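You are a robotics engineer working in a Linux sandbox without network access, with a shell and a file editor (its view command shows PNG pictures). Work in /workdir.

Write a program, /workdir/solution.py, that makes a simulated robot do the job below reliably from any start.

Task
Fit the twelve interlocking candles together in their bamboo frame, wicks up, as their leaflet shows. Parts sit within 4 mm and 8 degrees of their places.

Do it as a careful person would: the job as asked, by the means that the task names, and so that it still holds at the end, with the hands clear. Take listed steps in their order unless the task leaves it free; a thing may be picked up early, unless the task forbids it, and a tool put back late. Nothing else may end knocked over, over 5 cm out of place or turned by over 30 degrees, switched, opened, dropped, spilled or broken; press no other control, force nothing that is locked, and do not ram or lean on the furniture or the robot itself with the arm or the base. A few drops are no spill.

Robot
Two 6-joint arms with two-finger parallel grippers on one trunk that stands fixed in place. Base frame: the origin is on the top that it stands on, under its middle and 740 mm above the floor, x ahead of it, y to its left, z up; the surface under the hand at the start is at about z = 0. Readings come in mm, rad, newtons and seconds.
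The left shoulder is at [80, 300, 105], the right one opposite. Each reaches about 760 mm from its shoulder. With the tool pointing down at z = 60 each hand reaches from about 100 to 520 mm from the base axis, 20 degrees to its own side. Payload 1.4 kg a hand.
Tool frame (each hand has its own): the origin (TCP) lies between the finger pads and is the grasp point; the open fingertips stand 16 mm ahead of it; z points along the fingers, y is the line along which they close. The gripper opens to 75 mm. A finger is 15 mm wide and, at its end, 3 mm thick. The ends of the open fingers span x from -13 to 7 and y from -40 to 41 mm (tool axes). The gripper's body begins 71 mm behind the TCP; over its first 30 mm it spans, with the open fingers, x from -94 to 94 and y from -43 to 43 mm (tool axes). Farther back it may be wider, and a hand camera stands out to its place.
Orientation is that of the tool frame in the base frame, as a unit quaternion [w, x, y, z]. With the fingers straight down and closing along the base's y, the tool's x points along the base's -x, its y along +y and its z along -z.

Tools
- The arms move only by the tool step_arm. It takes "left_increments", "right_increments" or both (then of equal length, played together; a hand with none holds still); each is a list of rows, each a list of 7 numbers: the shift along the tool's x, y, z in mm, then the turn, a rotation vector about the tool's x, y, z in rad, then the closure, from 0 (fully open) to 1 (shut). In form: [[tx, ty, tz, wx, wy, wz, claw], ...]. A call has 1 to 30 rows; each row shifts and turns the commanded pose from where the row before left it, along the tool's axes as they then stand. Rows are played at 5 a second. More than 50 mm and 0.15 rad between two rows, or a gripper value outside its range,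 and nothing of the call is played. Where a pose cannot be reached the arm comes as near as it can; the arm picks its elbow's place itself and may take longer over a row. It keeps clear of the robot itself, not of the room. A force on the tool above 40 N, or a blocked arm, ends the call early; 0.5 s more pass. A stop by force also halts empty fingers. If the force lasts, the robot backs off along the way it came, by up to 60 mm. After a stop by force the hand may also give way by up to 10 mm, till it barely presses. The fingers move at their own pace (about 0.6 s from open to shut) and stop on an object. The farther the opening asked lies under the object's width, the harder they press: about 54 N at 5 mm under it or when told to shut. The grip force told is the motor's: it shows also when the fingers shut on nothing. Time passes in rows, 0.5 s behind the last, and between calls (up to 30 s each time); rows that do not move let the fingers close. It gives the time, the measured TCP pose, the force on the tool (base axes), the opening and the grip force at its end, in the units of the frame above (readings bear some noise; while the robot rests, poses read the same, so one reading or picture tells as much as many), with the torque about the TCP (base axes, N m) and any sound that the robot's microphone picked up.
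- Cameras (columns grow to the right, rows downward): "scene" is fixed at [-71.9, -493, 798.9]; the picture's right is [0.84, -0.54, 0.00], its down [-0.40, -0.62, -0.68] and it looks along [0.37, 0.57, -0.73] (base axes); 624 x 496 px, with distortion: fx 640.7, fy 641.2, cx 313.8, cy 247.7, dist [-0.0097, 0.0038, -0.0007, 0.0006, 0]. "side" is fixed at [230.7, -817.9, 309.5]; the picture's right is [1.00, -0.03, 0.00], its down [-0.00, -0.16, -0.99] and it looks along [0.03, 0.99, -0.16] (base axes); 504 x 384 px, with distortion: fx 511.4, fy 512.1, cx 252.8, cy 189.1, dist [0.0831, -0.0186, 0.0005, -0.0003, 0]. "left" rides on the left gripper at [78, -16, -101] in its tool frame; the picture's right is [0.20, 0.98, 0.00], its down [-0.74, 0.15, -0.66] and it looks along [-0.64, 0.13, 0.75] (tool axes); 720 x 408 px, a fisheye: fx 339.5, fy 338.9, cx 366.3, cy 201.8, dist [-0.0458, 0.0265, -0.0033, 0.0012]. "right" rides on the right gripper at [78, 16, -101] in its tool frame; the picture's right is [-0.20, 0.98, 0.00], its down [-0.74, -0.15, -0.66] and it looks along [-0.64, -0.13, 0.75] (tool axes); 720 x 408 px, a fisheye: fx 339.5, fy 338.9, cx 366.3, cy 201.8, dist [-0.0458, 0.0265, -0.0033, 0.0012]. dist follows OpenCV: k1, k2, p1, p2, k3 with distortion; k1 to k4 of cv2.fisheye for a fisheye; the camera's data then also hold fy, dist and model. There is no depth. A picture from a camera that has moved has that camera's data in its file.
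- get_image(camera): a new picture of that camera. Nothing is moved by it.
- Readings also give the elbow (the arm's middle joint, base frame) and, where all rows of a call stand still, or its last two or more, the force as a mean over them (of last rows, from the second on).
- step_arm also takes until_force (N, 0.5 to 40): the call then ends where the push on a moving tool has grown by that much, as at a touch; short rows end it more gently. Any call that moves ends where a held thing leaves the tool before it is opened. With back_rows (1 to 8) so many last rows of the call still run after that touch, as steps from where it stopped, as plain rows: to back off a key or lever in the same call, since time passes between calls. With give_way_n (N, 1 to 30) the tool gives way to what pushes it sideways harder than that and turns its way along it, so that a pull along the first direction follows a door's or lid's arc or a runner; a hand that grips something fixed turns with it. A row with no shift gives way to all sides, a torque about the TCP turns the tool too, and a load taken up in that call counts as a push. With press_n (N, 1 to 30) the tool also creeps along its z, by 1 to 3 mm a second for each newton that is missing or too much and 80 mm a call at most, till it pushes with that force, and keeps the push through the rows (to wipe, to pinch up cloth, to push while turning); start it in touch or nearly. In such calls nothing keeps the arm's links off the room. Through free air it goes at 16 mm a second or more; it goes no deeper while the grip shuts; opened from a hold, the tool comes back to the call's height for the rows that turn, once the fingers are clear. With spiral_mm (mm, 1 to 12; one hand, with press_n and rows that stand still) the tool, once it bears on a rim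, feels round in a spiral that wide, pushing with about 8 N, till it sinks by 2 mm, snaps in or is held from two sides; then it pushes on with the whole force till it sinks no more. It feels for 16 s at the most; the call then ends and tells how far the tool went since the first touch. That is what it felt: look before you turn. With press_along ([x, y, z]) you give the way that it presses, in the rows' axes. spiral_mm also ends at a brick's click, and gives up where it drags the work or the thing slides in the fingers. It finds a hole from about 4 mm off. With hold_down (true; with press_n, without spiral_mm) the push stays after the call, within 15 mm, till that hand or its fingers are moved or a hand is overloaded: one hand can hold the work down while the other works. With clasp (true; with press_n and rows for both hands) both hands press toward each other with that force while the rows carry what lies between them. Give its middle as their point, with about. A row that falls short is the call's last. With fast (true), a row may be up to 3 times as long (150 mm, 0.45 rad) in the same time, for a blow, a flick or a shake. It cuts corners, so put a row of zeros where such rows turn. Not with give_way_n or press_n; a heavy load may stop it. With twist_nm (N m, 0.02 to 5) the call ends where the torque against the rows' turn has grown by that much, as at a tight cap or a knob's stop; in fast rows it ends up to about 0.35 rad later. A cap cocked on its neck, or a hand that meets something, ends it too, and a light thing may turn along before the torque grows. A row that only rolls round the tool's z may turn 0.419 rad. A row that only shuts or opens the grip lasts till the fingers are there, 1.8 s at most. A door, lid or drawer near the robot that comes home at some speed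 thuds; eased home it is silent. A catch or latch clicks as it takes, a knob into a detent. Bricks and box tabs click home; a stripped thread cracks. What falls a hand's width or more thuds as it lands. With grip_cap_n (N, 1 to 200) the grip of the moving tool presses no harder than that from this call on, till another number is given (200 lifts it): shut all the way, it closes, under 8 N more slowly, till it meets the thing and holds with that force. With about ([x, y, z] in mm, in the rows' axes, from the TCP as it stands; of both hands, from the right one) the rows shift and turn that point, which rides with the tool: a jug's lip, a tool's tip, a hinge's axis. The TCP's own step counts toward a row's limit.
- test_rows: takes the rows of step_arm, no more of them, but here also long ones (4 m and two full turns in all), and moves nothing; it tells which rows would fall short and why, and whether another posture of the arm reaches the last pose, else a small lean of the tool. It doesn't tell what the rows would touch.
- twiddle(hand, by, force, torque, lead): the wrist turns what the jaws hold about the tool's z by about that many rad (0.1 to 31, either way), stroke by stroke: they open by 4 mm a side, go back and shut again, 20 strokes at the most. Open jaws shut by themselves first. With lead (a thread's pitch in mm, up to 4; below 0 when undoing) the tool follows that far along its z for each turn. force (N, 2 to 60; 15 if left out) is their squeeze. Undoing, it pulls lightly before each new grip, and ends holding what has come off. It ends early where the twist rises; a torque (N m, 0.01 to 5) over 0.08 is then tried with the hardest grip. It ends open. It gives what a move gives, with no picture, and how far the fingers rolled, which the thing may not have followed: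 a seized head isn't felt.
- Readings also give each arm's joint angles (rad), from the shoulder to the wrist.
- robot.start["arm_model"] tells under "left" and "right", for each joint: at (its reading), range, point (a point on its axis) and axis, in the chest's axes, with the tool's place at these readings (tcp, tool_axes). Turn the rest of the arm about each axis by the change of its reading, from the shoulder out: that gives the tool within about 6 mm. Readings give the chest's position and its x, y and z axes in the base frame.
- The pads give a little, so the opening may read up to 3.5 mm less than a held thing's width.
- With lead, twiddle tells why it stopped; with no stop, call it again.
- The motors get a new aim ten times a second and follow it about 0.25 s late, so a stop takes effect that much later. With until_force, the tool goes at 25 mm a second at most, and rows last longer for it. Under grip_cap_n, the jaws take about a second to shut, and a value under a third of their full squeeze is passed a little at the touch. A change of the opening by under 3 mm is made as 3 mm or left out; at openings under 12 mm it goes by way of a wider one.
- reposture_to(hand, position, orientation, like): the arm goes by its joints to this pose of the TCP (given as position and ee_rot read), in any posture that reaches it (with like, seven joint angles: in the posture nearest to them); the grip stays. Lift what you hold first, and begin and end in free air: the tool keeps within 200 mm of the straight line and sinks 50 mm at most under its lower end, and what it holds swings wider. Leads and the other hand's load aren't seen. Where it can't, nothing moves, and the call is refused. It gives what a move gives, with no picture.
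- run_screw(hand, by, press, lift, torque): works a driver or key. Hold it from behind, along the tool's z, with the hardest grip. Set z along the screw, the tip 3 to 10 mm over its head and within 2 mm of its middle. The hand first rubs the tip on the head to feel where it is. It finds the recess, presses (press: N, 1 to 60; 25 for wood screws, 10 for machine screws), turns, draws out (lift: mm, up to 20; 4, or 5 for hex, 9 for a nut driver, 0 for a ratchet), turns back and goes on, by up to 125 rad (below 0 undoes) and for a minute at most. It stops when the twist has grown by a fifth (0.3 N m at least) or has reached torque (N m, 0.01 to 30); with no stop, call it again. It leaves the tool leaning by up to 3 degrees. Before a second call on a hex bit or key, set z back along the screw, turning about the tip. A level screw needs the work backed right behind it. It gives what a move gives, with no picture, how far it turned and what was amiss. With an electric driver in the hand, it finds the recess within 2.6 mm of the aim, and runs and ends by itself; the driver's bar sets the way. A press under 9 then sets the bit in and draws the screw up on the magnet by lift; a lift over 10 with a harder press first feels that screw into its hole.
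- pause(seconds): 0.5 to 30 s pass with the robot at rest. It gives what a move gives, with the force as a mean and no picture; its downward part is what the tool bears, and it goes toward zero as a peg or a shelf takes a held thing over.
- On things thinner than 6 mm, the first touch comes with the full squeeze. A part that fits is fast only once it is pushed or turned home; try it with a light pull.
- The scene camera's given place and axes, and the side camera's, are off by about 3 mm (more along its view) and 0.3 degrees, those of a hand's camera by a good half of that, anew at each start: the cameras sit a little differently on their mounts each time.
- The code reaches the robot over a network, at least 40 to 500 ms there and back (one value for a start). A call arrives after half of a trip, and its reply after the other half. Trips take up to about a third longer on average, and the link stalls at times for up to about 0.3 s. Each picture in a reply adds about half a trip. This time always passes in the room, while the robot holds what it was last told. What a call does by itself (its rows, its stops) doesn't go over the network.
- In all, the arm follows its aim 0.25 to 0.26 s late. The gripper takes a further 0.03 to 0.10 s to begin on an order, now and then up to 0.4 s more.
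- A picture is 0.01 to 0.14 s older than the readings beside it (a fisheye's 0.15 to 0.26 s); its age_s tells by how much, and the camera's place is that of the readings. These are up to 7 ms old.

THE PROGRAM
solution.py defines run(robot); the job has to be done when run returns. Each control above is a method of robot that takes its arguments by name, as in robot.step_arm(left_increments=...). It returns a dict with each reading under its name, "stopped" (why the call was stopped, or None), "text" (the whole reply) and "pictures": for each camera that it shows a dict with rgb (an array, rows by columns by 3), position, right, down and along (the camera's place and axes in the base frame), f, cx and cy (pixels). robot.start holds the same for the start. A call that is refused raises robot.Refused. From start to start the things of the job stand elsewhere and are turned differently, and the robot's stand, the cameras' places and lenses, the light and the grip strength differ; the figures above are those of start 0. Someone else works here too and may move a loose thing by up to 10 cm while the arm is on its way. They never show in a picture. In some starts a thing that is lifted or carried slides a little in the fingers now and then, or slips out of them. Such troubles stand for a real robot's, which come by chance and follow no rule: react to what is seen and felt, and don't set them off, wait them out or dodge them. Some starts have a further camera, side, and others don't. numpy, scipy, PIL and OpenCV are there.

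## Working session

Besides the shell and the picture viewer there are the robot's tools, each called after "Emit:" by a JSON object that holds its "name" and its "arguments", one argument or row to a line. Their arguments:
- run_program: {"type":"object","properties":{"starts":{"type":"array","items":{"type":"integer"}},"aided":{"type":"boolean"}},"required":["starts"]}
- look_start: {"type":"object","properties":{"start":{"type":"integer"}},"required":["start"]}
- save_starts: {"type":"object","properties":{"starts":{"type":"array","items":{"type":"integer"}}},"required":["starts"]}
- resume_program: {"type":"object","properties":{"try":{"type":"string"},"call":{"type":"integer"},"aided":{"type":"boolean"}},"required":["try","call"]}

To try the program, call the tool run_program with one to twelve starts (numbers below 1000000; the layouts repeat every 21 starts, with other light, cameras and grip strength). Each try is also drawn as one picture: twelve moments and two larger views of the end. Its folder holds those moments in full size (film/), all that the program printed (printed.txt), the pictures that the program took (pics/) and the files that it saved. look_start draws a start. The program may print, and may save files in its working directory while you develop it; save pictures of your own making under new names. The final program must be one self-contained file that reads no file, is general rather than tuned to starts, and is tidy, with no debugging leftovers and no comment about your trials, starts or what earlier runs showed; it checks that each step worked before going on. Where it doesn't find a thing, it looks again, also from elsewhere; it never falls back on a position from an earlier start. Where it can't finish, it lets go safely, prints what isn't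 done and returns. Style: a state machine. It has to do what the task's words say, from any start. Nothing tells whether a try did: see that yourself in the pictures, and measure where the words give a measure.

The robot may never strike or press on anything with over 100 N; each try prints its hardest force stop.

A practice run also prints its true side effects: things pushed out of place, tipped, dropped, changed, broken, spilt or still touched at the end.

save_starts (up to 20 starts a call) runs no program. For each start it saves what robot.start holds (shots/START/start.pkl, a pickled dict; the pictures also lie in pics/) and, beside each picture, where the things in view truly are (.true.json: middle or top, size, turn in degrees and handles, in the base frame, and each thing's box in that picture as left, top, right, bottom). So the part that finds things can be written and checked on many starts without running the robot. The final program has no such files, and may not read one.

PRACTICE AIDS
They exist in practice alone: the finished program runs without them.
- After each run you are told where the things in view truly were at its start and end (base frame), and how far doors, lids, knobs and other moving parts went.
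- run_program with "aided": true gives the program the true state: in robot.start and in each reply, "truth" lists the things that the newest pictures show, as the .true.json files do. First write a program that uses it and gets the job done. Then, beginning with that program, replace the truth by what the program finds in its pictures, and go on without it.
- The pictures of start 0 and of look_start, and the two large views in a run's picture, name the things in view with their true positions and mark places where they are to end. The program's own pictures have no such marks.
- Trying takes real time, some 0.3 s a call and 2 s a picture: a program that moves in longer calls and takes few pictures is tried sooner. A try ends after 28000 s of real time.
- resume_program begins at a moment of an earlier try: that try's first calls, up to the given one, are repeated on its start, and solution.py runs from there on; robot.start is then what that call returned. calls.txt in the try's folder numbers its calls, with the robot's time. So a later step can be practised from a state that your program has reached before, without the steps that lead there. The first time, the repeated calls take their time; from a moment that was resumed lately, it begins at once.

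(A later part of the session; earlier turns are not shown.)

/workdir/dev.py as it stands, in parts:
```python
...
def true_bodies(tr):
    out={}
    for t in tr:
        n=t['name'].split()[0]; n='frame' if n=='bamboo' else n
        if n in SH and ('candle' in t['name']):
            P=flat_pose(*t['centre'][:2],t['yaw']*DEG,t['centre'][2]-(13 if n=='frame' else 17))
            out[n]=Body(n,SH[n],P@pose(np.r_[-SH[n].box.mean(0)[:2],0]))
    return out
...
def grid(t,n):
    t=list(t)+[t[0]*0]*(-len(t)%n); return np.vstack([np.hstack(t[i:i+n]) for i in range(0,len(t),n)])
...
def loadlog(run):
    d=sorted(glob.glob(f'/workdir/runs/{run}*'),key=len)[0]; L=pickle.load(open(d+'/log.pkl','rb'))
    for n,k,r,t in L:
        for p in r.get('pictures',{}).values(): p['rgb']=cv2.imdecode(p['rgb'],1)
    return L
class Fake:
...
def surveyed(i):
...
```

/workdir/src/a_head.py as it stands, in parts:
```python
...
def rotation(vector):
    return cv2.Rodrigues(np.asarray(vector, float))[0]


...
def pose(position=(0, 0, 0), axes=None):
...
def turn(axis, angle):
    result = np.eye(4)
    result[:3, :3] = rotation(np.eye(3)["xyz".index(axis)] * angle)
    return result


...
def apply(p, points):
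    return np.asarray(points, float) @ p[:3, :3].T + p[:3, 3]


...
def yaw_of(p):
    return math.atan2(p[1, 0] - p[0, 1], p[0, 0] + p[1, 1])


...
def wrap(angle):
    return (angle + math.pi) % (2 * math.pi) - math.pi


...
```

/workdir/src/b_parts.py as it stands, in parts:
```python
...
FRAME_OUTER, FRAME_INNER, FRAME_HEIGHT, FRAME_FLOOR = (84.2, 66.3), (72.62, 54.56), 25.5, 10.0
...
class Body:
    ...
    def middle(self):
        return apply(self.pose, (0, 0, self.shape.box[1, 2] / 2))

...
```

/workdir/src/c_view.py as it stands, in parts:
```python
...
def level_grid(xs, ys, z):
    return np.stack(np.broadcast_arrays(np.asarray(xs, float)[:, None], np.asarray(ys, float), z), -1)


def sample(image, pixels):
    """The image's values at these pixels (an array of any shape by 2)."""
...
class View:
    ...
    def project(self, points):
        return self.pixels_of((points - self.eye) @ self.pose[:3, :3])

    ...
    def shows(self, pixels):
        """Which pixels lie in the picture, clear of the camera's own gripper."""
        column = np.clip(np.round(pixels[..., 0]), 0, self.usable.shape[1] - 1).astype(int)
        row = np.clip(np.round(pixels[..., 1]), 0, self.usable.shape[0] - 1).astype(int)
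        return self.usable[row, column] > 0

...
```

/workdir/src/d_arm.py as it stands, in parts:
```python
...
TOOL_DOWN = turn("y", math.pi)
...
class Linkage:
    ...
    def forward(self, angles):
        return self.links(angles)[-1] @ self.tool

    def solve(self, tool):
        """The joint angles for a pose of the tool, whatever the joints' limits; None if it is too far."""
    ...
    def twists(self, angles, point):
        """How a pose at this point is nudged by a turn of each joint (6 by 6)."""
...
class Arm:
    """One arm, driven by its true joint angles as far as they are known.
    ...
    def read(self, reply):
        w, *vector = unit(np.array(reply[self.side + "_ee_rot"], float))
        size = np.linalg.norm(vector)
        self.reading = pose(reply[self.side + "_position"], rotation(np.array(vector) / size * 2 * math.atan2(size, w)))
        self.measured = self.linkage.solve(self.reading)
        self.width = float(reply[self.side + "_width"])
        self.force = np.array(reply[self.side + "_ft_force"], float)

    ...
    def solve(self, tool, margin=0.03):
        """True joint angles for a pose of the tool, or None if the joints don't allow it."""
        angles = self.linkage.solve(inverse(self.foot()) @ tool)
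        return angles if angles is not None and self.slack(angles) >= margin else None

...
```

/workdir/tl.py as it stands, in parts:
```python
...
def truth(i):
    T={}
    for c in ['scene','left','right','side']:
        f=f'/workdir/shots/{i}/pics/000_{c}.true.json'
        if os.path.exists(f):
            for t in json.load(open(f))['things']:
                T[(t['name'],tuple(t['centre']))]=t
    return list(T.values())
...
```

```bash
cd /workdir && cat src/e_find.py src/f_map.py src/g_room.py
```

```text
# ---------------------------------------------------------------- finding parts in a picture

# Each part's colour against the table's, as View.tint tells it.
COLOURS = {
    "yellow": (-0.2, 0.26, -0.72), "white": (0.22, 0.08, 0.03), "grey": (-0.38, 0.01, 0.15), "purple": (-0.15, 0.28, 0.22),
    "teal": (-0.25, -0.44, 0.37), "pink": (0.0, 0.36, -0.02), "green": (-0.5, -0.07, -0.33), "orange": (-0.3, 0.52, -0.62),
    "blue": (-0.35, -0.16, 0.56), "brown": (-0.64, 0.32, -0.26), "red": (-0.55, 0.75, -0.32), "black": (-0.82, 0.08, 0.06),
    "frame": (-0.33, 0.31, -0.44),
}


def likeness(tint, name):
    """How well these colours pass for the part's, 0 to 1. Shade changes their brightness and glare pales them."""
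    colour = np.array(COLOURS[name], np.float32)
    off, depth = tint - colour, np.linalg.norm(colour[1:])
    along = off[..., 1:] @ colour[1:] / depth
    across = (off[..., 1] * colour[2] - off[..., 2] * colour[1]) / depth
    return np.exp(-0.5 * ((off[..., 0] / 0.33) ** 2 + (along / (0.03 + 0.26 * depth)) ** 2 + (across / (0.04 + 0.09 * depth)) ** 2))


def is_table(tint):
    return (np.abs(tint[..., 0] + 0.15) < 0.65) & (np.abs(tint[..., 1] + 0.015) < 0.06) & (np.abs(tint[..., 2] + 0.02) < 0.14)


def colour_match(view, body, others=()):
    """How well what shows of the body has its colour, 0 to 1; undecided if too little of it shows."""
    points = apply(body.pose, body.shape.swatches)
    keep = view.shows(view.project(points))
    for other in others:
        keep &= ~other.hides(view.eye, points)
    if keep.sum() < 5:
        return 0.11
    return float(np.percentile(likeness(sample(view.tint, view.project(points[keep])), body.name), 65))


def shows_whole(view, body, others=()):
    """Whether enough of the body shows to tell it from others, and its turn: of a candle, the whole top."""
    points = apply(body.pose, body.shape.top)
    keep = view.shows(view.project(points))
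    for other in others:
        keep &= ~other.hides(view.eye, points)
    return keep.mean() > (0.5 if body.name == "frame" else 0.94)


def search(view, body, yaws, radius, others=()):
    """The body turned by one of the yaws and shifted within the radius, so that its edges match the picture best."""
    stride = 1.7 * np.linalg.norm(body.middle() - view.eye) / view.focal[0]
    span = np.arange(-round(radius / stride), round(radius / stride) + 1) * stride
    shifts = level_grid(span, span, 0.0).reshape(-1, 3)
    shifts = shifts[np.linalg.norm(shifts, axis=1) <= radius + stride / 2]
    rows, columns = view.usable.shape
    best, best_score = None, 0.0
    for yaw in yaws:
        trial = body.at(nudged(body.pose, (0, 0, 0, 0, 0, yaw)))
        points, tangents = visible_edges(view, trial, others)
        if len(points) < 30:
            continue
        thin = 1 + len(points) // 200
        world, pixels, normals, _ = image_edges(view, trial, points[::thin], tangents[::thin])
        slopes = view.project(world[:, None] + np.eye(3)) - pixels[:, None]
        moved = (pixels[:, None] + 0.5 + shifts @ slopes).astype(np.int32)
        direction = np.round(np.arctan2(normals[:, 1], normals[:, 0]) * 8 / math.pi).astype(np.int32) % 8
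        cells = (direction[:, None] * rows + np.clip(moved[..., 1], 0, rows - 1)) * columns + np.clip(moved[..., 0], 0, columns - 1)
        scores = thin * view.response.ravel()[cells].sum(axis=0)
        if scores.max() > best_score:
            best, best_score = body.at(pose(shifts[scores.argmax()]) @ trial.pose), scores.max()
    return best


def confirm(view, body, others=(), loose=1.0):
    """Fits the body alone, which changes its pose. Gives the share of its edges that were found, and their number."""
    fit = Fit(view, [body], block_diag(spread(4.0, 1.5 * DEG * loose, 5 * DEG, 4.0 * loose), FIXED), others=others, reaches=MIDDLING)
    return (fit.support[body.name] if colour_match(view, body, others) > 0.1 else 0.0), fit.count[body.name]


def track(view, body, others=(), radius=6.0, loose=1.0):
    """The body as the view shows it near its expected pose, or None."""
    for found in (body.at(body.pose), None):
        found = found or search(view, body, np.array([-5, 0, 5]) * DEG, radius, others)
        if found:
            support, count = confirm(view, found, others, loose)
            if support > 0.68 and count >= 60:
                return found
    return None


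def colour_spots(view, name, apart=True):
    """Places where the picture has a big enough patch of the part's colour, best first; if apart, with table round it."""
    size, level = (21, FRAME_HEIGHT) if name == "frame" else (7, HEIGHT)
    tint, shown = view.from_above(level)
    like = likeness(tint, name) * shown
    share = cv2.blur(like, (size, size))
    merit = np.where(share > 0.22, 2 + share - cv2.blur(like, (3 * size, 3 * size)), 0.0)
    if apart:
        bare = cv2.blur(np.float32(is_table(tint) & shown), (3 * size + 2, 3 * size + 2))
        merit = np.where(bare > 0.18, merit + 0.5 * bare * (merit > 0), 0.0)
    spots = []
    while len(spots) < 3 and merit.max() > 0:
        i, j = np.unravel_index(merit.argmax(), merit.shape)
        spots.append(np.array([TABLE_XS[i], TABLE_YS[j], level]))
        merit[np.hypot(TABLE_XS[:, None] - TABLE_XS[i], TABLE_YS - TABLE_YS[j]) < 6 * size] = 0
    return spots


def best_turn(view, body, others=(), loose=1.0):
    """The best of the body's quarter turns on the spot, with its support. (None, 0) if none of them shows."""
    best, best_support = None, 0.0
    for angle in [0] if body.name == "frame" else [0, 90, 180, 270]:
        found = search(view, body, (angle + np.array([-4, 0, 4])) * DEG, 8.0 if body.name == "frame" else 3.0, others)
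        if found:
            support, count = confirm(view, found, others, loose)
            if support > best_support and count >= 100:
                best, best_support = found, support
    return best, best_support


def detect(view, body, spot, others=(), loose=1.0):
    """The body standing upright near the spot, turned in any way, with its support."""
    yaws, radius = (np.arange(0, 180, 4), 55.0) if body.name == "frame" else (np.arange(0, 360, 7.5), 18.0)
    rough = search(view, body.at(flat_pose(*spot[:2], 0.0)), yaws * DEG, radius, others)
    return best_turn(view, rough, others, loose) if rough else (None, 0.0)


# ---------------------------------------------------------------- the map of the parts

PLANAR = [0, 1, 5]


def fit_floor(view, body):
    """The error that is left in a fitted pose however many edges it has, since edges are never seen quite true."""
    way = body.middle() - view.eye
    pixel, size = np.linalg.norm(way) / view.focal[0], body.shape.box[1, 1] - body.shape.box[0, 1]
    depth = 0.3 * pixel / size * way
    return block_diag(np.outer(depth, depth) + (0.2 * pixel) ** 2 * np.eye(3), (0.3 * pixel / size) ** 2 * np.eye(3))


class Map:
    """Where the parts stand and what the arms' readings miss, in one Kalman filter."""

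    def __init__(self, arms):
        self.arms = arms
        self.frame = Body("frame", FrameShape())
        self.candles = {name: Body(name, CandleShape(sides)) for name, sides in CANDLES.items()}
        self.bodies = [*self.candles.values(), self.frame]
        self.placed = []
        size = len(Arm.ERROR_SPREAD)
        self.rows = {arm: np.arange(size) + i * size for i, arm in enumerate(arms)}
        self.rows.update({body: np.arange(3) + len(arms) * size + 3 * i for i, body in enumerate(self.bodies)})
        self.covariance = np.diag(np.r_[np.tile(Arm.ERROR_SPREAD, len(arms)), np.ones(3 * len(self.bodies))] ** 2)

    def known(self):
        return [body for body in self.bodies if body.pose is not None]

    def put(self, body, where, shift=60.0, yaw=20 * DEG):
        """Starts the body's estimate afresh."""
        body.pose, rows = where, self.rows[body]
        self.covariance[rows, :] = self.covariance[:, rows] = 0.0
        self.covariance[rows, rows] = np.array([shift, shift, yaw]) ** 2

    def loosen(self, bodies, shift, yaw):
        """Allows for these bodies having moved as one."""
        effect = np.zeros((len(self.covariance), 3))
        for body in bodies:
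            x, y = body.pose[:2, 3] - bodies[0].pose[:2, 3]
            effect[self.rows[body]] = np.array([(1, 0, -y), (0, 1, x), (0, 0, 1)]) * (shift, shift, yaw)
        self.covariance += effect @ effect.T

    def doubt(self, arm, measured):
        """How unsure the height and the tilt of the arm's camera are: about 1 once the arm is well known."""
        slopes = arm.error_slopes(measured + arm.errors[:6])
        variance = np.diag(slopes @ self.covariance[np.ix_(self.rows[arm], self.rows[arm])] @ slopes.T)
        return float(np.clip(math.sqrt(max(variance[2] / 16, variance[3:5].max() / (1.5 * DEG) ** 2)), 1.0, 4.0))

    def absorb(self, arm, measured, view, carried=()):
        """Finds the parts in a picture that the arm took at these joint readings, and learns from them.

        Gives the names of the parts that were seen. Afterwards the view holds its camera's fitted pose."""
        view.pose = arm.tool(measured + arm.errors[:6]) @ arm.lens
        loose, seen, start = self.doubt(arm, measured), {}, view.pose
        in_hand = [body.name for body in carried]
        for group in (self.candles.values(), [self.frame]):
            hiding = [body.at(view.pose @ inverse(start) @ body.pose) for body in carried]
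            for body in group:
                if body.name not in in_hand:
                    others = [seen.get(other, other) for other in self.known() if other is not body] + hiding
                    found = self.locate(view, body, others, loose)
                    if found:
                        seen[body] = found
            if seen:
                fit, slopes = self.fit(arm, measured, view, seen, hiding, arm.errors)
        if seen:
            self.update(fit, slopes)
            arm.play = arm.linkage.solve(inverse(arm.foot()) @ view.pose @ inverse(arm.lens)) - measured - arm.errors[:6]
        return [body.name for body in seen]

    def locate(self, view, body, others, loose):
        """The body as the view shows it: near its place on the map, or else wherever its colour is."""
        if body.pose is not None and np.linalg.norm(body.middle() - view.eye) < 480:
            found = track(view, body, others, loose=loose)
            if found and (body.name in self.placed or body is self.frame or not shows_whole(view, found, others)
                          or np.linalg.norm(body.middle() - view.eye) > 0.8 * body.told_from):
                return found
            if found:
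                found, support = best_turn(view, found, others, loose)
                if found and not self.has_rival(view, found, support, others, loose):
                    return self.adopt(view, body, found, loose)
                body.pose = None
        for spot in colour_spots(view, body.name) if body.name not in self.placed else ():
            clear = [other for other in others if np.linalg.norm(other.middle()[:2] - spot[:2]) > 25 or other.name == "frame"]
            found, support = detect(view, body, spot, clear, loose)
            if (support > (0.66 if body is self.frame else 0.74) and shows_whole(view, found, clear)
                    and not self.has_rival(view, found, support, clear, loose)):
                return self.adopt(view, body, found, loose)
        return None

    def has_rival(self, view, found, support, others, loose):
        """Whether another candle explains better what was found."""
        merit = support + 0.1 * colour_match(view, found)
        for rival in self.candles.values() if found.name != "frame" else ():
            match = colour_match(view, rival.at(found.pose))
            if rival.name != found.name and match > 0.1:
                if best_turn(view, rival.at(found.pose), others, loose)[1] + 0.1 * match > merit:
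                    return True
        return False

    def adopt(self, view, body, found, loose):
        """Takes a body that was found afresh onto the map, unless it is there already."""
        middle = view.on_level(view.project(found.middle()), body.shape.box[1, 2] / 2)[0]
        where = flat_pose(*middle[:2], yaw_of(found.pose))
        body.told_from = np.linalg.norm(middle - view.eye)
        if body.pose is not None:
            if body is self.frame and abs(wrap(yaw_of(where) - yaw_of(body.pose))) > math.pi / 2:
                where, found.pose = where @ turn("z", math.pi), found.pose @ turn("z", math.pi)
            step = difference(where, body.pose)
            if np.linalg.norm(step[:3]) < 12 * loose ** 2 and np.linalg.norm(step[3:]) < 8 * DEG:
                return found
        if body is self.frame:
            for name in self.placed:
                self.put(self.candles[name], where @ slot(name), 5.0, 3 * DEG)
        self.put(body, where)
        return found

    def fit(self, arm, measured, view, seen, hiding, errors):
        """Fits the camera and the seen bodies together, starting from their single fits."""
        angles = measured + errors[:6]
        slopes = np.zeros((6 * len(seen) + 6, len(self.covariance)))
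        for i, body in enumerate(seen):
            slopes[6 * i + np.array(PLANAR), self.rows[body]] = 1.0
        slopes[-6:, self.rows[arm]] = arm.error_slopes(angles)
        play = slopes[-6:, self.rows[arm][:6]] * Arm.PLAY_SPREAD
        covariance = slopes @ self.covariance @ slopes.T + block_diag(
            *(fit_floor(view, found) for found in seen.values()), play @ play.T + spread(0.4, 0.05 * DEG))
        priors = [body.pose for body in seen] + [arm.tool(angles) @ arm.lens]
        hiding = hiding + [body for body in self.known() if body not in seen]
        return Fit(view, list(seen.values()), covariance, priors, hiding), slopes

    def update(self, fit, slopes):
        reach = self.covariance @ slopes.T
        step = reach @ fit.pull
        self.covariance -= reach @ fit.stiffness @ reach.T
        self.covariance = (self.covariance + self.covariance.T) / 2
        for arm in self.arms:
            arm.errors = arm.errors + step[self.rows[arm]]
            self.covariance[self.rows[arm], self.rows[arm]] += (0.02 * Arm.ERROR_SPREAD) ** 2
        for body in self.known():
            x, y, yaw = step[self.rows[body]]
            body.pose = nudged(body.pose, (x, y, 0, 0, 0, yaw))


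# ---------------------------------------------------------------- what else is on and round the table

LEAFLET_LEAN, LEAFLET_HEIGHT, KIT_HEIGHT = 31 * DEG, 290.0, 125.0
LEVELS = np.arange(0.0, 420, 6)


class Room:
    """Keeps the arms off whatever is not bare table: the wall at the left, the leaflets that lean back at the far
    side, the other kit at the right, and the robot's own posts."""

    def __init__(self, views, bodies, arms):
        cells = level_grid(TABLE_XS, TABLE_YS, 0.0)
        x, y = cells[..., 0], cells[..., 1]
        bare = np.zeros(x.shape, bool)
        for view in views:
            tint, shown = view.from_above(0.0)
            bare |= ndimage.binary_opening(is_table(tint) & shown, np.ones((3, 3)))
        labels, _ = ndimage.label(bare)
        bare = labels == np.bincount(labels[bare]).argmax()
        self.wall = self.find_wall(bare)
        beyond = y > np.polyval(self.wall, x)
        for body in bodies:
            bare |= body.distance(cells + (0, 0, 5)) < 10
        posts = np.zeros(x.shape)
        for centre, radius, height in [((0, 0), 52, 55), ((0, 0), 38, 420), *((arm.foot_place(), 46, 80) for arm in arms)]:
            posts = np.maximum(posts, height * (np.hypot(x - centre[0], y - centre[1]) < radius))
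        plates = (x < 110) & (np.abs(y) > 185) | (np.hypot(x, y) < 75) | (x < 0)
        taken = ndimage.binary_opening(~bare & ~beyond & ~plates, np.ones((7, 7)))
        behind = np.cumsum(taken & (x > 480), axis=0) * CELL
        leaflets = np.minimum(behind / math.tan(LEAFLET_LEAN), LEAFLET_HEIGHT) * taken
        boards = np.zeros(x.shape, np.uint8)
        for outline in cv2.findContours(np.uint8(taken & (y < -70) & (x < 490)), cv2.RETR_EXTERNAL, cv2.CHAIN_APPROX_SIMPLE)[0]:
            cv2.fillConvexPoly(boards, cv2.convexHull(outline), 1)
        kit = np.where(ndimage.binary_erosion(boards, iterations=2), KIT_HEIGHT, 25.0 * boards)
        self.heights = np.max([posts, leaflets, kit, 25.0 * taken, 3.0 * plates, 1000.0 * beyond], axis=0)
        solid = self.heights[..., None] > np.maximum(LEVELS, 5)
        self.field = (ndimage.distance_transform_edt(~solid, (CELL, CELL, LEVELS[1])) - CELL / 2).astype(np.float32)
        self.field[solid] = -ndimage.distance_transform_cdt(solid)[solid] * CELL

    @staticmethod
    def find_wall(bare):
        """The line y(x) along which the bare table ends at the left."""
        rows = np.flatnonzero((TABLE_XS > 120) & (TABLE_XS < 600) & bare.any(axis=1))
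        xs, ys = TABLE_XS[rows], np.array([TABLE_YS[bare[row]].max() for row in rows]) + CELL / 2
        lines = [np.polyfit(xs[[a, b]], ys[[a, b]], 1) for a, b in itertools.combinations(range(0, len(xs), 8), 2)]
        on_line = max((np.abs(np.polyval(line, xs) - ys) < 4 for line in lines), key=np.sum)
        return np.polyfit(xs[on_line], ys[on_line], 1)

    def distance(self, points):
        place = (points - (TABLE_XS[0], TABLE_YS[0], 0.0)) / (CELL, CELL, LEVELS[1])
        return ndimage.map_coordinates(self.field, place.T, order=1, mode="nearest")
```

```bash
cd /workdir && cat src/h_plan.py dev.py rec.py mk.sh e2.py t12.py t15.py tl.py
```

```text
# ---------------------------------------------------------------- grips and ways

GRIP_DEPTH, GRIP_WIDTH, APPROACH_OPENING = 12.0, 2 * HALF, 50.0
PICK_RISE, SLOT_RISE = GRIP_DEPTH + 16.0, HEIGHT + 5.0
TILTS = np.array([0, 8, -8, 16, -16, 24, 32]) * DEG
PARKED = {"left": np.array([0.0, -0.4, 1.95, 1.45, 1.57, 0.0]), "right": np.array([0.15, -0.4, 1.85, 1.45, 1.57, 0.0])}

Plan = collections.namedtuple("Plan", "arm key grip goal into_frame")


def grips(candle):
    """The tool's poses, in the candle's axes, that pinch it by two flat cheeks, just behind any knob on them."""
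    result = {}
    for quarter, tilt in itertools.product(range(4), TILTS):
        turned = turn("z", quarter * math.pi / 2)
        knobs = [centre @ turned[:2, :2] for centre in candle.shape.knobs]
        setback = max([2.0] + [KNOB_RADIUS + 2.3 - x for x, y in knobs if abs(y) > HALF])
        corner = (-setback - GRIP_DEPTH * math.tan(max(tilt, 0)), 0, HEIGHT - GRIP_DEPTH + 11.7 * math.sin(max(-tilt, 0)))
        result[quarter, tilt] = turned @ pose(corner) @ turn("x", math.pi) @ turn("y", -tilt) @ pose((-FINGER_FRONT, 0, -FINGER_TIP))
    return result


def ball_gap(first, second):
    return (np.linalg.norm(first[:, None, :3] - second[:, :3], axis=2) - first[:, 3:] - second[:, 3]).min()


class Planner:
    """Chooses arm, grip and way so that the arm keeps clear of everything."""

    def __init__(self, world, room):
        self.world, self.room = world, room
        self.banned = set()
        self.idle = {}
        self.refresh()

    def refresh(self, present=False):
        """Notes where the arms stand in each other's way: parked, or where they are now."""
        for arm, other in itertools.permutations(self.world.arms):
            self.idle[arm] = other.balls(other.angles() if present else PARKED[other.side], FULL_OPENING)[:40]

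    def slack(self, arm, angles, opening, bodies, load=None, margin=2.0):
        """By how many mm the arm, with its load (points in the tool's axes), is clearer than it has to be."""
        balls = arm.balls(angles, opening)
        if load is not None:
            balls = np.vstack([balls, np.c_[apply(arm.tool(angles), load), np.zeros(len(load))]])
        hand = balls[16:]
        gaps = [(self.room.distance(balls[3:, :3]) - balls[3:, 3]).min() - 7, (hand[:, 2] - hand[:, 3]).min() - margin,
                ball_gap(hand, balls[:6]) + 2, ball_gap(balls[:40], self.idle[arm]) - 25]
        low = hand[hand[:, 2] - hand[:, 3] < 75]
        for body in bodies if len(low) else ():
            if np.abs(low[:, :2] - body.pose[:2, 3]).max(axis=1).min() < body.shape.radius + 60:
                gaps.append((body.distance(low[:, :3]) - low[:, 3]).min() - margin)
        return min(gaps)

    def station(self, arm, tool, rises, opening, bodies):
        """How good it is for the tool to go straight down through these heights over a pose; below 0 if it can't."""
        postures = [arm.solve(raised(tool, rise), 0.06) for rise in rises]
        if any(angles is None for angles in postures):
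            return -math.inf
        least = math.inf
        for angles in postures:
            least = min(least, self.slack(arm, angles, opening, bodies))
            if least < 0:
                return least
        return min(least, 12.0) + 25 * min(min(map(arm.slack, postures)) - 0.06, 0.1)

    def release_rise(self, arm, tool, bodies):
        """How far over its seat a candle has to be let go, for the fingers to stay over its neighbours."""
        tips = apply(tool, hand_balls(arm.side, GRIP_WIDTH + 4)[:, :3])
        tips = tips[tips[:, 2] < 80]
        return next((rise for rise in np.arange(0.5, 20, 0.5)
                     if all(body.distance(tips + rise * UP).min() > 1.2 for body in bodies)), 20.0)

    def picks(self, candle, where):
        """The merit of each way to take the candle at this pose, or to put it there."""
        bodies = [body for body in self.world.known() if body is not candle]
        for arm, (key, grip) in itertools.product(self.world.arms, grips(candle).items()):
            if (candle.name, arm.side, key) not in self.banned:
                yield arm, key, grip, self.pick_merit(arm, key, where @ grip, bodies)

    def pick_merit(self, arm, key, tool, bodies):
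        return self.station(arm, tool, (PICK_RISE, 0.0), APPROACH_OPENING, bodies)

    def insertions(self, candle, goal):
        """The merit of each way to bring the candle into its place in the frame."""
        bodies = [body for body in self.world.known() if body is not candle]
        result = {}
        for arm, (key, grip) in itertools.product(self.world.arms, grips(candle).items()):
            merit = self.station(arm, goal @ grip, (SLOT_RISE, GRIP_DEPTH + 14.0), GRIP_WIDTH + 8, bodies)
            if merit >= 0 and (candle.name, arm.side, key) not in self.banned:
                rise = self.release_rise(arm, goal @ grip, bodies)
                result[arm, key] = merit - 0.15 * rise - 0.2 * abs(key[1]) / DEG
        return result

    def choose(self, candle, active):
        """How to take the candle and where to: into the frame if any grip allows it, else to a better spot."""
        self.refresh()
        goal = self.world.frame.pose @ slot(candle.name)
        insertions = self.insertions(candle, goal)
        picks = [pick for pick in self.picks(candle, candle.pose) if pick[3] >= 0]
        direct = [(merit + insertions[arm, key] + (arm is active), Plan(arm, key, grip, goal, True))
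                  for arm, key, grip, merit in picks if (arm, key) in insertions]
        if direct:
            return max(direct, key=lambda option: option[0])[1]
        return self.detour(candle, picks, insertions)

    def free_spots(self, candle):
        """Roomy spots on the table, those on the way from the candle to the frame first."""
        spots = level_grid(np.arange(150, 460, 20), np.arange(-140, 400, 20), HEIGHT / 2).reshape(-1, 3)
        room = np.min([self.room.distance(spots) - 15] + [body.distance(spots) for body in self.world.known() if body is not candle], axis=0)
        way = np.linalg.norm(spots - candle.middle(), axis=1) + np.linalg.norm(spots - self.world.frame.middle(), axis=1)
        merit = np.where(room > 40, np.minimum(room, 65) - 0.08 * way, -math.inf)
        while merit.max() > -math.inf:
            spot = spots[merit.argmax()]
            merit[np.linalg.norm(spots - spot, axis=1) < 50] = -math.inf
            yield spot

    def detour(self, candle, picks, insertions):
        """A spot to set the candle down on, from which it can be taken again in a better way."""
        bodies = [body for body in self.world.known() if body is not candle]
        picks = sorted(picks, key=lambda pick: 0.2 * abs(pick[1][1]) / DEG - pick[3])[:8]
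        seconds, all_grips = sorted(insertions, key=insertions.get, reverse=True)[:8], grips(candle)
        options = []
        for spot in self.free_spots(candle):
            for yaw in np.arange(0, 360, 20) * DEG:
                goal = flat_pose(*spot[:2], yaw)
                onward = None
                for arm, key, grip, merit in picks:
                    down = self.pick_merit(arm, key, goal @ grip, bodies)
                    if down >= 0:
                        if onward is None:
                            merits = [(self.pick_merit(a, k, goal @ all_grips[k], bodies), insertions[a, k]) for a, k in seconds]
                            onward = max([first + second for first, second in merits if first >= 3], default=-50.0)
                        options.append((merit + down + onward - 0.2 * abs(key[1]) / DEG, Plan(arm, key, grip, goal, False)))
            if sum(merit > 0 for merit, _ in options) >= 12:
                break
        return max(options, key=lambda option: option[0])[1] if options else None

    def way_slack(self, arm, way, opening, bodies, load, margin):
        """The least slack along straight lines between these joint angles."""
        least = math.inf
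        for a, b in zip(way, way[1:]):
            travel = np.linalg.norm(arm.balls(a, opening)[:, :3] - arm.balls(b, opening)[:, :3], axis=1).max()
            for angles in np.linspace(a, b, 2 + int(travel / 12)):
                least = min(least, self.slack(arm, angles, opening, bodies, load, margin))
        return least

    def route(self, arm, goal, opening, bodies, load=None):
        """Joint angles that lead up, across and down to the goal; None if no clear way is found."""
        self.refresh(present=True)
        start, options = arm.angles(), []
        floor = min(0.0, *(self.slack(arm, angles, opening, bodies, load) - 1.5 for angles in (start, goal)))
        for height in (75, 100, 125, 150, 180):
            ends = [self.lifted(arm, angles, height) for angles in (start, goal)]
            upright = min(self.way_slack(arm, end, opening, bodies, load, 2.0) for end in ends)
            if upright >= floor:
                options.append(ends)
                if self.way_slack(arm, [ends[0][-1], ends[1][-1]], opening, bodies, load, 14.0) >= floor + 2:
                    return ends[0][1:] + ends[1][::-1]
        random = np.random.default_rng(0)
        for attempt in range(60 if options else 0):
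            first, last = options[attempt % len(options)]
            a, b = first[-1], last[-1]
            drawn_in = np.r_[0, random.uniform(-0.2, 0.4), random.uniform(1.3, 2.0), random.uniform(1.0, 1.45), 0, 0]
            vias = [np.where(drawn_in != 0, drawn_in, a + share * (b - a)) for share in np.sort(random.uniform(0, 1, 2))]
            if self.way_slack(arm, [a, *vias, b], opening, bodies, load, 14.0) >= floor + 2:
                return first[1:] + vias + last[::-1]
        return None

    @staticmethod
    def lifted(arm, angles, height):
        """The joint angles by which the tool rises from a posture to this height, leaning if it has to."""
        tool, way = arm.tool(angles), [angles]
        rise = height - tool[2, 3]
        for part in np.linspace(0, rise, 2 + int(rise / 20))[1:] if rise > 0 else ():
            higher = arm.solve_leaning(raised(tool, part))
            if higher is not None:
                way.append(higher)
        return way
import glob,pickle,json,sys
for f in sorted(glob.glob('/workdir/src/[a-y]_*.py')): exec(compile(open(f).read(),f,'exec'))
from tl import truth,start
np.set_printoptions(precision=2,suppress=True,linewidth=170)
SH={n:CandleShape(s) for n,s in CANDLES.items()}; SH['frame']=FrameShape()
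def true_bodies(tr):
    out={}
    for t in tr:
        n=t['name'].split()[0]; n='frame' if n=='bamboo' else n
        if n in SH and ('candle' in t['name']):
            P=flat_pose(*t['centre'][:2],t['yaw']*DEG,t['centre'][2]-(13 if n=='frame' else 17))
            out[n]=Body(n,SH[n],P@pose(np.r_[-SH[n].box.mean(0)[:2],0]))
    return out
def draw(view,bodies,scale=2,crop=None,col=(0,255,0),im=None):
    if im is None: im=cv2.resize(view.image[:,:,::-1].astype(np.uint8),None,fx=scale,fy=scale,interpolation=cv2.INTER_CUBIC)
    for b in bodies:
        p,_=visible_edges(view,b,bodies)
        for u in view.project(apply(b.pose,p)): cv2.circle(im,tuple(np.round(((u+.5)*scale-.5)*16).astype(int)),10,col,-1,cv2.LINE_AA,4)
    if crop: im=im[crop[1]*scale:crop[3]*scale,crop[0]*scale:crop[2]*scale]
    return im
def grid(t,n):
    t=list(t)+[t[0]*0]*(-len(t)%n); return np.vstack([np.hstack(t[i:i+n]) for i in range(0,len(t),n)])
def loadpic(f):
    d=json.load(open(f+'.json')); d['rgb']=cv2.imread(f+'.png')[:,:,::-1].copy(); return d
def loadlog(run):
    d=sorted(glob.glob(f'/workdir/runs/{run}*'),key=len)[0]; L=pickle.load(open(d+'/log.pkl','rb'))
    for n,k,r,t in L:
        for p in r.get('pictures',{}).values(): p['rgb']=cv2.imdecode(p['rgb'],1)
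    return L
class Fake:
    def __init__(s,st): s.start=st
def replay(run):
    """yields (arm, picture, tag, reply) for each hand picture, with the arms' readings kept up"""
    L=loadlog(run); s=L[0][2]; AR={c:Arm(Fake(s),c) for c in ('left','right')}
    for c,A in AR.items(): A.calibrate(s['pictures'][c])
    for n,k,r,t in L[1:]:
        for c,A in AR.items():
            if c+'_position' in r: A.read(r)
            if n=='get_image' and c in r['pictures']: yield A,r['pictures'][c],t,r
def against_truth(M,B):
    """rigid planar alignment of the map to the truth; per-body errors"""
    ks=[b for b in M.known() if b.name in B]; P=np.array([b.pose[:2,3] for b in ks]); Q=np.array([B[b.name].pose[:2,3] for b in ks])
    ok=np.linalg.norm(P-Q-np.median(P-Q,0),axis=1)<30
    p=P-P[ok].mean(0); q=Q-Q[ok].mean(0); a=np.arctan2(np.cross(p[ok],q[ok]).sum(),(p[ok]*q[ok]).sum()); R=rotation((0,0,a))[:2,:2]
    E={b.name:(np.linalg.norm(R@pp-qq),wrap((yaw_of(b.pose)+a-yaw_of(B[b.name].pose))*(2 if b.name=='frame' else 1))/DEG/(2 if b.name=='frame' else 1)) for b,pp,qq in zip(ks,p,q)}
    return a/DEG,(Q[ok]-P[ok]).mean(0),E
def surveyed(i):
    bp,vp,er=pickle.load(open('v/map%d.pkl'%i,'rb')); V=[];AR=[]
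    for (A,p,t,r),P in zip(replay('007_start%d'%i),vp):
        v=A.view_of(p); v.pose=P; V.append(v)
        if A not in AR: AR.append(A)
    M=Map(AR)
    for b,P in zip(M.bodies,bp): b.pose=P
    for A,e in zip(AR,er): A.errors=e
    return M,V
def room_picture(R,M):
    im=cv2.applyColorMap(np.clip(R.heights*.8+40*(R.heights>0),0,255).astype(np.uint8),cv2.COLORMAP_JET)[::-1,::-1]; im=cv2.resize(im,None,fx=2,fy=2,interpolation=0)
    for b in M.known():
        P=apply(b.pose,b.shape.points)
        for p in P: im[int((TABLE_XS[-1]-p[0])/2),int((TABLE_YS[-1]-p[1])/2)]=255
    return im

import pickle as _pickle
class Recorder:
    def __init__(s,robot):
        s._r=robot; s.start=robot.start; s.Refused=robot.Refused; s.log=[('start',{},robot.start,'')]; s.tag=''
    def __getattr__(s,n):
        def f(**k):
            r=getattr(s._r,n)(**k); s.log.append((n,k,r,s.tag)); return r
        return f
    def save(s):
        import cv2
        out=[]
        for n,k,r,t in s.log:
            r=dict(r)
            if 'pictures' in r: r['pictures']={c:{a:(cv2.imencode('.png',b)[1] if a=='rgb' else b) for a,b in p.items()} for c,p in r['pictures'].items()}
            out.append((n,k,r,t))
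        _pickle.dump(out,open('log.pkl','wb'))
#!/bin/bash
# mk.sh exp.py : library parts + recorder + experiment -> solution.py
cat src/[a-y]_*.py rec.py $1 > solution.py; python3 -m py_compile solution.py
PARK={'left':(0,-.4,1.95,1.45,1.57,0),'right':(.15,-.4,1.85,1.45,1.57,0)}
SURVEY={'left':[(.85,.55,1.1,1.45,2.2,-1.6),(.75,-.15,2.15,1.45,2.3,-1.8),(.3,.05,1.75,1.45,2.2,-1.65),(.25,.05,1.8,1.45,2.05,-1.),(-.1,.15,1.7,1.45,.85,1.25),(.85,.3,1.5,1.45,.8,.75)],
 'right':[(.25,.05,1.6,1.45,1.1,1.2),(.2,-.15,1.9,1.45,.95,1.7),(-.15,.1,1.4,1.45,1.15,1.75)]}
def run(robot):
    robot=Recorder(robot)
    try:
        AR={c:Arm(robot,c) for c in PARK}
        RU=np.array([.014,.014,.024,-.024,.024,.03])
        AR['right'].move([np.array(PARK['right'])],opening=0)
        for c,A in AR.items():
            for q in SURVEY[c]:
                q=np.array(q); rows=A.rows_through([q-RU],45)
                A.play_rows(rows+[q-RU,q-.6*RU,q-.3*RU,q,q],0)
                robot.tag='survey'; robot.get_image(camera=c)
            A.move([np.array(PARK[c])])
    finally: robot.save()
from dev import *
import time,warnings; warnings.simplefilter('ignore',DeprecationWarning)
for i in map(int,sys.argv[1:]):
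    B=true_bodies(truth(i)); M=None; S=[]; t0=time.time()
    for A,p,t,r in replay('007_start%d'%i): S.append((A,A.measured.copy(),A.view_of(p)))
    M=Map([S[0][0],S[-1][0]])
    for ps in range(2):
        out=[]
        for A,q,v in S:
            seen=M.absorb(A,q,v); out.append(len(seen))
            if len(sys.argv)==2: print(A.side,seen,A.play/DEG,round(time.time()-t0,1))
        a,d,E=against_truth(M,B)
        print(i,out,'missing',[b.name for b in M.bodies if b.pose is None],'gauge',round(a,1),d.round(),'max err',np.abs(list(E.values())).max(0),[n for n,e in E.items() if e[0]>3 or abs(e[1])>3],round(time.time()-t0,1))
    print('   ',[np.r_[A.errors[:6]/DEG,A.errors[6:9],A.errors[9:]/DEG].round(1) for A in M.arms])
    pickle.dump(([b.pose for b in M.bodies],[v.pose for A,q,v in S],[A.errors for A in M.arms]),open('v/map%d.pkl'%i,'wb'))
from dev import *
import time
for i in map(int,sys.argv[1:]):
    M,V=surveyed(i); R=Room(V,M.known(),M.arms); B=true_bodies(truth(i)); t0=time.time()
    if abs(wrap(yaw_of(M.frame.pose)-yaw_of(B['frame'].pose)))>1.5: M.frame.pose=M.frame.pose@turn('z',np.pi)
    P=Planner(M,R); out=[]; act=None
    for n in ORDER:
        c=M.candles[n]; s=n+':'
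        for k in range(4):
            p=P.choose(c,act)
            if p is None: s+='NONE'; break
            act=p.arm; others=[b for b in M.known() if b is not c]
            m=P.pick_merit(p.arm,p.key,c.pose@p.grip,others)
            for A in M.arms: A.measured=PARKED[A.side]-A.errors[:6]
            q=p.arm.solve(raised(c.pose@p.grip,PICK_RISE)); w1=P.route(p.arm,q,50,M.known())
            p.arm.measured=q-p.arm.errors[:6]; load=apply(inverse(p.grip),c.shape.points[::8])
            w2=P.route(p.arm,p.arm.solve(raised(p.goal@p.grip,SLOT_RISE if p.into_frame else PICK_RISE)),35,others,load)
            s+='%s%d/%d(%d)%s '%(p.arm.side[0],p.key[0],round(p.key[1]/DEG),m,'' if w1 and w2 else 'NOWAY%d%d'%(w1 is None,w2 is None)); c.pose=p.goal
            if p.into_frame: break
        c.pose=M.frame.pose@slot(n); M.placed.append(n); out.append(s)
    print(i,round(time.time()-t0),' '.join(out))
import json,pickle,os,numpy as np
def truth(i):
    T={}
    for c in ['scene','left','right','side']:
        f=f'/workdir/shots/{i}/pics/000_{c}.true.json'
        if os.path.exists(f):
            for t in json.load(open(f))['things']:
                T[(t['name'],tuple(t['centre']))]=t
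    return list(T.values())
def start(i): return pickle.load(open(f'/workdir/shots/{i}/start.pkl','rb'))
```

View /workdir/start0/pics/000_scene.png

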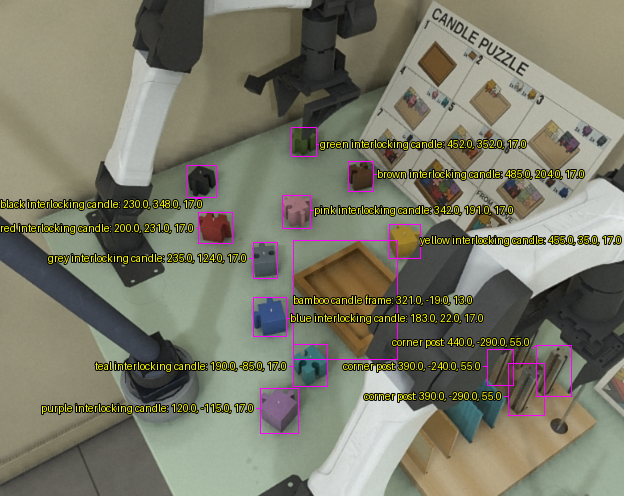

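```bash
cd /workdir && df -h . | tail -1 && du -sh runs && ls runs/007_start0 && python3 - <<'E'
from dev import *
for run in ['007_start0','007_start3']:
    L=loadlog(run); s=L[0][2]; AR={c:Arm(Fake(s),c) for c in ('left','right')}
    print({k:(v if not isinstance(v,(dict,list)) or len(str(v))<100 else '...') for k,v in L[2][2].items()})
    cmd={c:A.linkage.forward(A.measured) for c,A in AR.items()}
    for n,k,r,t in L[1:]:
        for c,A in AR.items():
            for row in k.get(c+'_increments',[]): cmd[c]=cmd[c]@pose(row[:3],rotation(row[3:6]))
            if c+'_increments' in k:
                A.read(r); print(c,(A.linkage.solve(cmd[c])-A.measured)*1000,A.force)
A=AR['left']
for x,y in [(200,200),(300,100),(400,100),(500,200),(300,-50)]:
    q=A.solve(pose((x,y,60))@TOOL_DOWN); print(q, 1000*np.linalg.solve(A.linkage.twists(q,np.array([x,y,60.])),[0,0,-1,0,0,0]))
print([t for t in L[3][2].get('truth',[])][:3])
E
```

```text
/dev/vda        252G  1.9G   80G   3% /
330M	runs
calls.txt
film
film.png
log.pkl
pics
printed.txt
solution.py
{'stopped': None, 'text': "clock: 7.6\nleft_position: [433.6, 75.8, 188.4]\nleft_ee_rot: [-0.093, 0.894, 0.326, 0.291]\nleft_ft_force: [0.5, 0.7, 1.0]\nleft_torque: [0.0, 0.0, -0.01]\nleft_width: 0.0\nleft_finger_force: 41.3\nleft_joint angles: [0.85, 0.545, 0.0, 1.103, 1.452, 2.192, -1.606]\nleft_elbow: [162.9, 181.9, 331.0]\nright_position: [227.2, -274.0, 192.3]\nright_ee_rot: [0.122, -0.075, 0.99, 0.01]\nright_ft_force: [0.2, 0.2, -0.1]\nright_torque: [0.01, -0.01, 0.01]\nright_width: 0.0\nright_finger_force: 40.3\nright_joint angles: [0.154, -0.401, 0.0, 1.855, 1.44, 1.569, 0.002]\nright_elbow: [-21.9, -313.2, 348.2]\nleft joints allow a turn about the tool's z of: [0.349, -0.524]\nchest position: [0.0, 0.1, 105.0]\nchest axes: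 [[1.0, 0.0, 0.0], [0.0, 1.0, 0.0], [0.0, 0.0, 1.0]]", 'clock': 7.6, 'left_position': [433.6, 75.8, 188.4], 'left_ee_rot': [-0.093, 0.894, 0.326, 0.291], 'left_ft_force': [0.5, 0.7, 1.0], 'left_torque': [0.0, 0.0, -0.01], 'left_width': 0.0, 'left_finger_force': 41.3, 'left_joint angles': [0.85, 0.545, 0.0, 1.103, 1.452, 2.192, -1.606], 'left_elbow': [162.9, 181.9, 331.0], 'right_position': [227.2, -274.0, 192.3], 'right_ee_rot': [0.122, -0.075, 0.99, 0.01], 'right_ft_force': [0.2, 0.2, -0.1], 'right_torque': [0.01, -0.01, 0.01], 'right_width': 0.0, 'right_finger_force': 40.3, 'right_joint angles': [0.154, -0.401, 0.0, 1.855, 1.44, 1.569, 0.002], 'right_elbow': [-21.9, -313.2, 348.2], "left joints allow a turn about the tool's z of": [0.349, -0.524], 'chest position': [0.0, 0.1, 105.0], 'chest axes': [[1.0, 0.0, 0.0], [0.0, 1.0, 0.0], [0.0, 0.0, 1.0]], 'truth': '...', 'pictures': {}}
right [-1.6   0.84 -5.39 10.52  0.48 -0.38] [ 0.4 -0.2  0.5]
left [ 0.48  6.53 -4.34  0.74  9.29  6.99] [0.5 0.7 1. ]
left [ 4.74 -0.55  1.82 -1.87  8.54 10.62] [-0.2  1.5  0.5]
left [-1.57 -2.21  5.13 -7.7   3.83  2.5 ] [-0.8  0.6  0.4]
left [-0.99 -1.68  1.4  -4.09  2.21  3.38] [-1.   0.2 -0.4]
left [ 0.22 -4.54  5.69 -7.45  3.37 12.  ] [-1.   0.7 -0.4]
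left [-0.37  6.6  -8.18  2.88  1.49  3.73] [ 0.4  1.  -0.8]
left [ 2.05 -0.36  3.62 -4.82  3.62  3.75] [1.6 1.2 0.9]
right [-1.94  1.94  2.59 -6.27  3.75  5.6 ] [ 0.7 -0.4  0.4]
right [ 0.6   1.71 -0.84 -1.54  6.72  2.54] [ 0.9 -0.6  1. ]
right [ 0.38  1.69  3.85 -6.44  6.56  5.11] [ 0.7 -0.3  0.2]
right [ 1.77 -5.24  2.97  4.33  5.53  2.23] [ 1.4 -0.5  0.1]
{'stopped': None, 'text': "clock: 7.7\nleft_position: [434.6, 75.8, 188.8]\nleft_ee_rot: [-0.094, 0.896, 0.326, 0.288]\nleft_ft_force: [0.1, 1.0, 0.7]\nleft_torque: [-0.01, 0.06, 0.01]\nleft_width: 0.0\nleft_finger_force: 39.9\nleft_joint angles: [0.846, 0.552, 0.0, 1.087, 1.461, 2.187, -1.609]\nleft_elbow: [164.9, 181.0, 330.2]\nright_position: [228.2, -277.1, 193.8]\nright_ee_rot: [0.122, -0.073, 0.99, 0.008]\nright_ft_force: [-0.5, 1.3, 0.7]\nright_torque: [0.01, 0.01, -0.05]\nright_width: 0.0\nright_finger_force: 42.9\nright_joint angles: [0.136, -0.396, 0.0, 1.847, 1.445, 1.569, -0.012]\nright_elbow: [-21.2, -311.1, 349.1]\nleft joints allow a turn about the tool's z of: [0.349, -0.524]\nchest position: [0.2, 0.0, 104.9]\nchest axes: [[1.0, 0.0, 0.0], [0.0, 1.0, 0.0], [0.0, 0.0, 1.0]]", 'clock': 7.7, 'left_position': [434.6, 75.8, 188.8], 'left_ee_rot': [-0.094, 0.896, 0.326, 0.288], 'left_ft_force': [0.1, 1.0, 0.7], 'left_torque': [-0.01, 0.06, 0.01], 'left_width': 0.0, 'left_finger_force': 39.9, 'left_joint angles': [0.846, 0.552, 0.0, 1.087, 1.461, 2.187, -1.609], 'left_elbow': [164.9, 181.0, 330.2], 'right_position': [228.2, -277.1, 193.8], 'right_ee_rot': [0.122, -0.073, 0.99, 0.008], 'right_ft_force': [-0.5, 1.3, 0.7], 'right_torque': [0.01, 0.01, -0.05], 'right_width': 0.0, 'right_finger_force': 42.9, 'right_joint angles': [0.136, -0.396, 0.0, 1.847, 1.445, 1.569, -0.012], 'right_elbow': [-21.2, -311.1, 349.1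], "left joints allow a turn about the tool's z of": [0.349, -0.524], 'chest position': [0.2, 0.0, 104.9], 'chest axes': [[1.0, 0.0, 0.0], [0.0, 1.0, 0.0], [0.0, 0.0, 1.0]], 'truth': '...', 'pictures': {}}
right [13.81 -3.54  4.42  2.74  1.89 10.69] [ 0.7 -0.2 -0.6]
left [  3.8    0.23  10.84 -10.19  15.18  10.96] [0.1 1.  0.7]
left [ -0.37   1.07   6.99 -13.23   7.14   5.59] [0.6 0.  1.3]
left [  3.89  -4.65  13.23 -11.4    9.34  10.07] [-0.3  0.4  0.7]
left [  0.85  -8.59  13.28 -12.22   4.72   3.01] [-0.5  0.4  0.6]
left [-2.38 -2.77  5.91 -4.16  1.24  2.53] [-1.2  1.1 -0.5]
left [ -0.21   3.68   5.01 -14.51   1.76  13.37] [-0.7  0.3 -0.3]
left [ 12.92   1.32   1.62 -12.51   4.63   8.56] [-0.2 -0.1  1.7]
right [ 2.87  4.47 -2.23  0.45  4.42  6.56] [ 0.1 -0.3  1.1]
right [-1.49  3.92 -0.71 -1.97  2.16  1.13] [-1.7  0.  -0.9]
right [-0.17 -1.21  7.61 -9.71  5.38  9.73] [-0.3  0.   0.3]
right [ 6.66 -2.42  0.62  1.8   3.91 -0.72] [ 0.4 -0.4 -1.5]
[ 0.5  -0.21  2.27  1.08  1.57  0.5 ] [ 0.    1.05  3.28 -4.33  0.    0.  ]
[0.61 0.31 1.72 1.11 1.57 0.61] [-0.    0.84  2.95 -3.79  0.    0.  ]
[0.48 0.66 1.21 1.28 1.57 0.48] [ 0.    0.25  3.56 -3.81 -0.    0.  ]Traceback (most recent call last):
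  File "<stdin>", line 13, in <module>
  File "/workdir/src/d_arm.py", line 96, in twists
    for moved, origin, axis, sign in zip(self.links(angles), self.points, self.AXES, self.signs):
                                         ~~~~~~~~~~^^^^^^^^
  File "/workdir/src/d_arm.py", line 66, in links
    for point, axis, angle in zip(self.points, self.AXES, self.signs * (angles - UPRIGHT)):
                                                                        ~~~~~~~^~~~~~~~~
TypeError: unsupported operand type(s) for -: 'NoneType' and 'float'
```

```bash
cd /workdir && cat > t16.py <<'E'
from dev import *
ims=[];PR=[]
for i in range(11):
    M,V=surveyed(i); B=true_bodies(truth(i))
    if abs(wrap(yaw_of(M.frame.pose)-yaw_of(B['frame'].pose)))>1.5: M.frame.pose=M.frame.pose@turn('z',np.pi)
    G=apply(M.frame.pose,level_grid(np.arange(-70,70.1,.5),np.arange(-52,52.1,.5),FRAME_FLOOR))
    sc=[v.shows(v.project(G)).mean()/np.linalg.norm(v.eye-M.frame.middle()) for v in V]
    v=V[int(np.argmax(sc))]; px=v.project(G); im=sample(v.image,px)*v.shows(px)[...,None]
    g=np.log(im.mean(2)+5); hp=g-cv2.GaussianBlur(g,(0,0),10)
    ims.append(np.clip(128+hp*900,0,255).astype(np.uint8))
cv2.imwrite('v/grain.png',grid(ims,6))
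E
python3 t16.py
```

```text
(no output)
```

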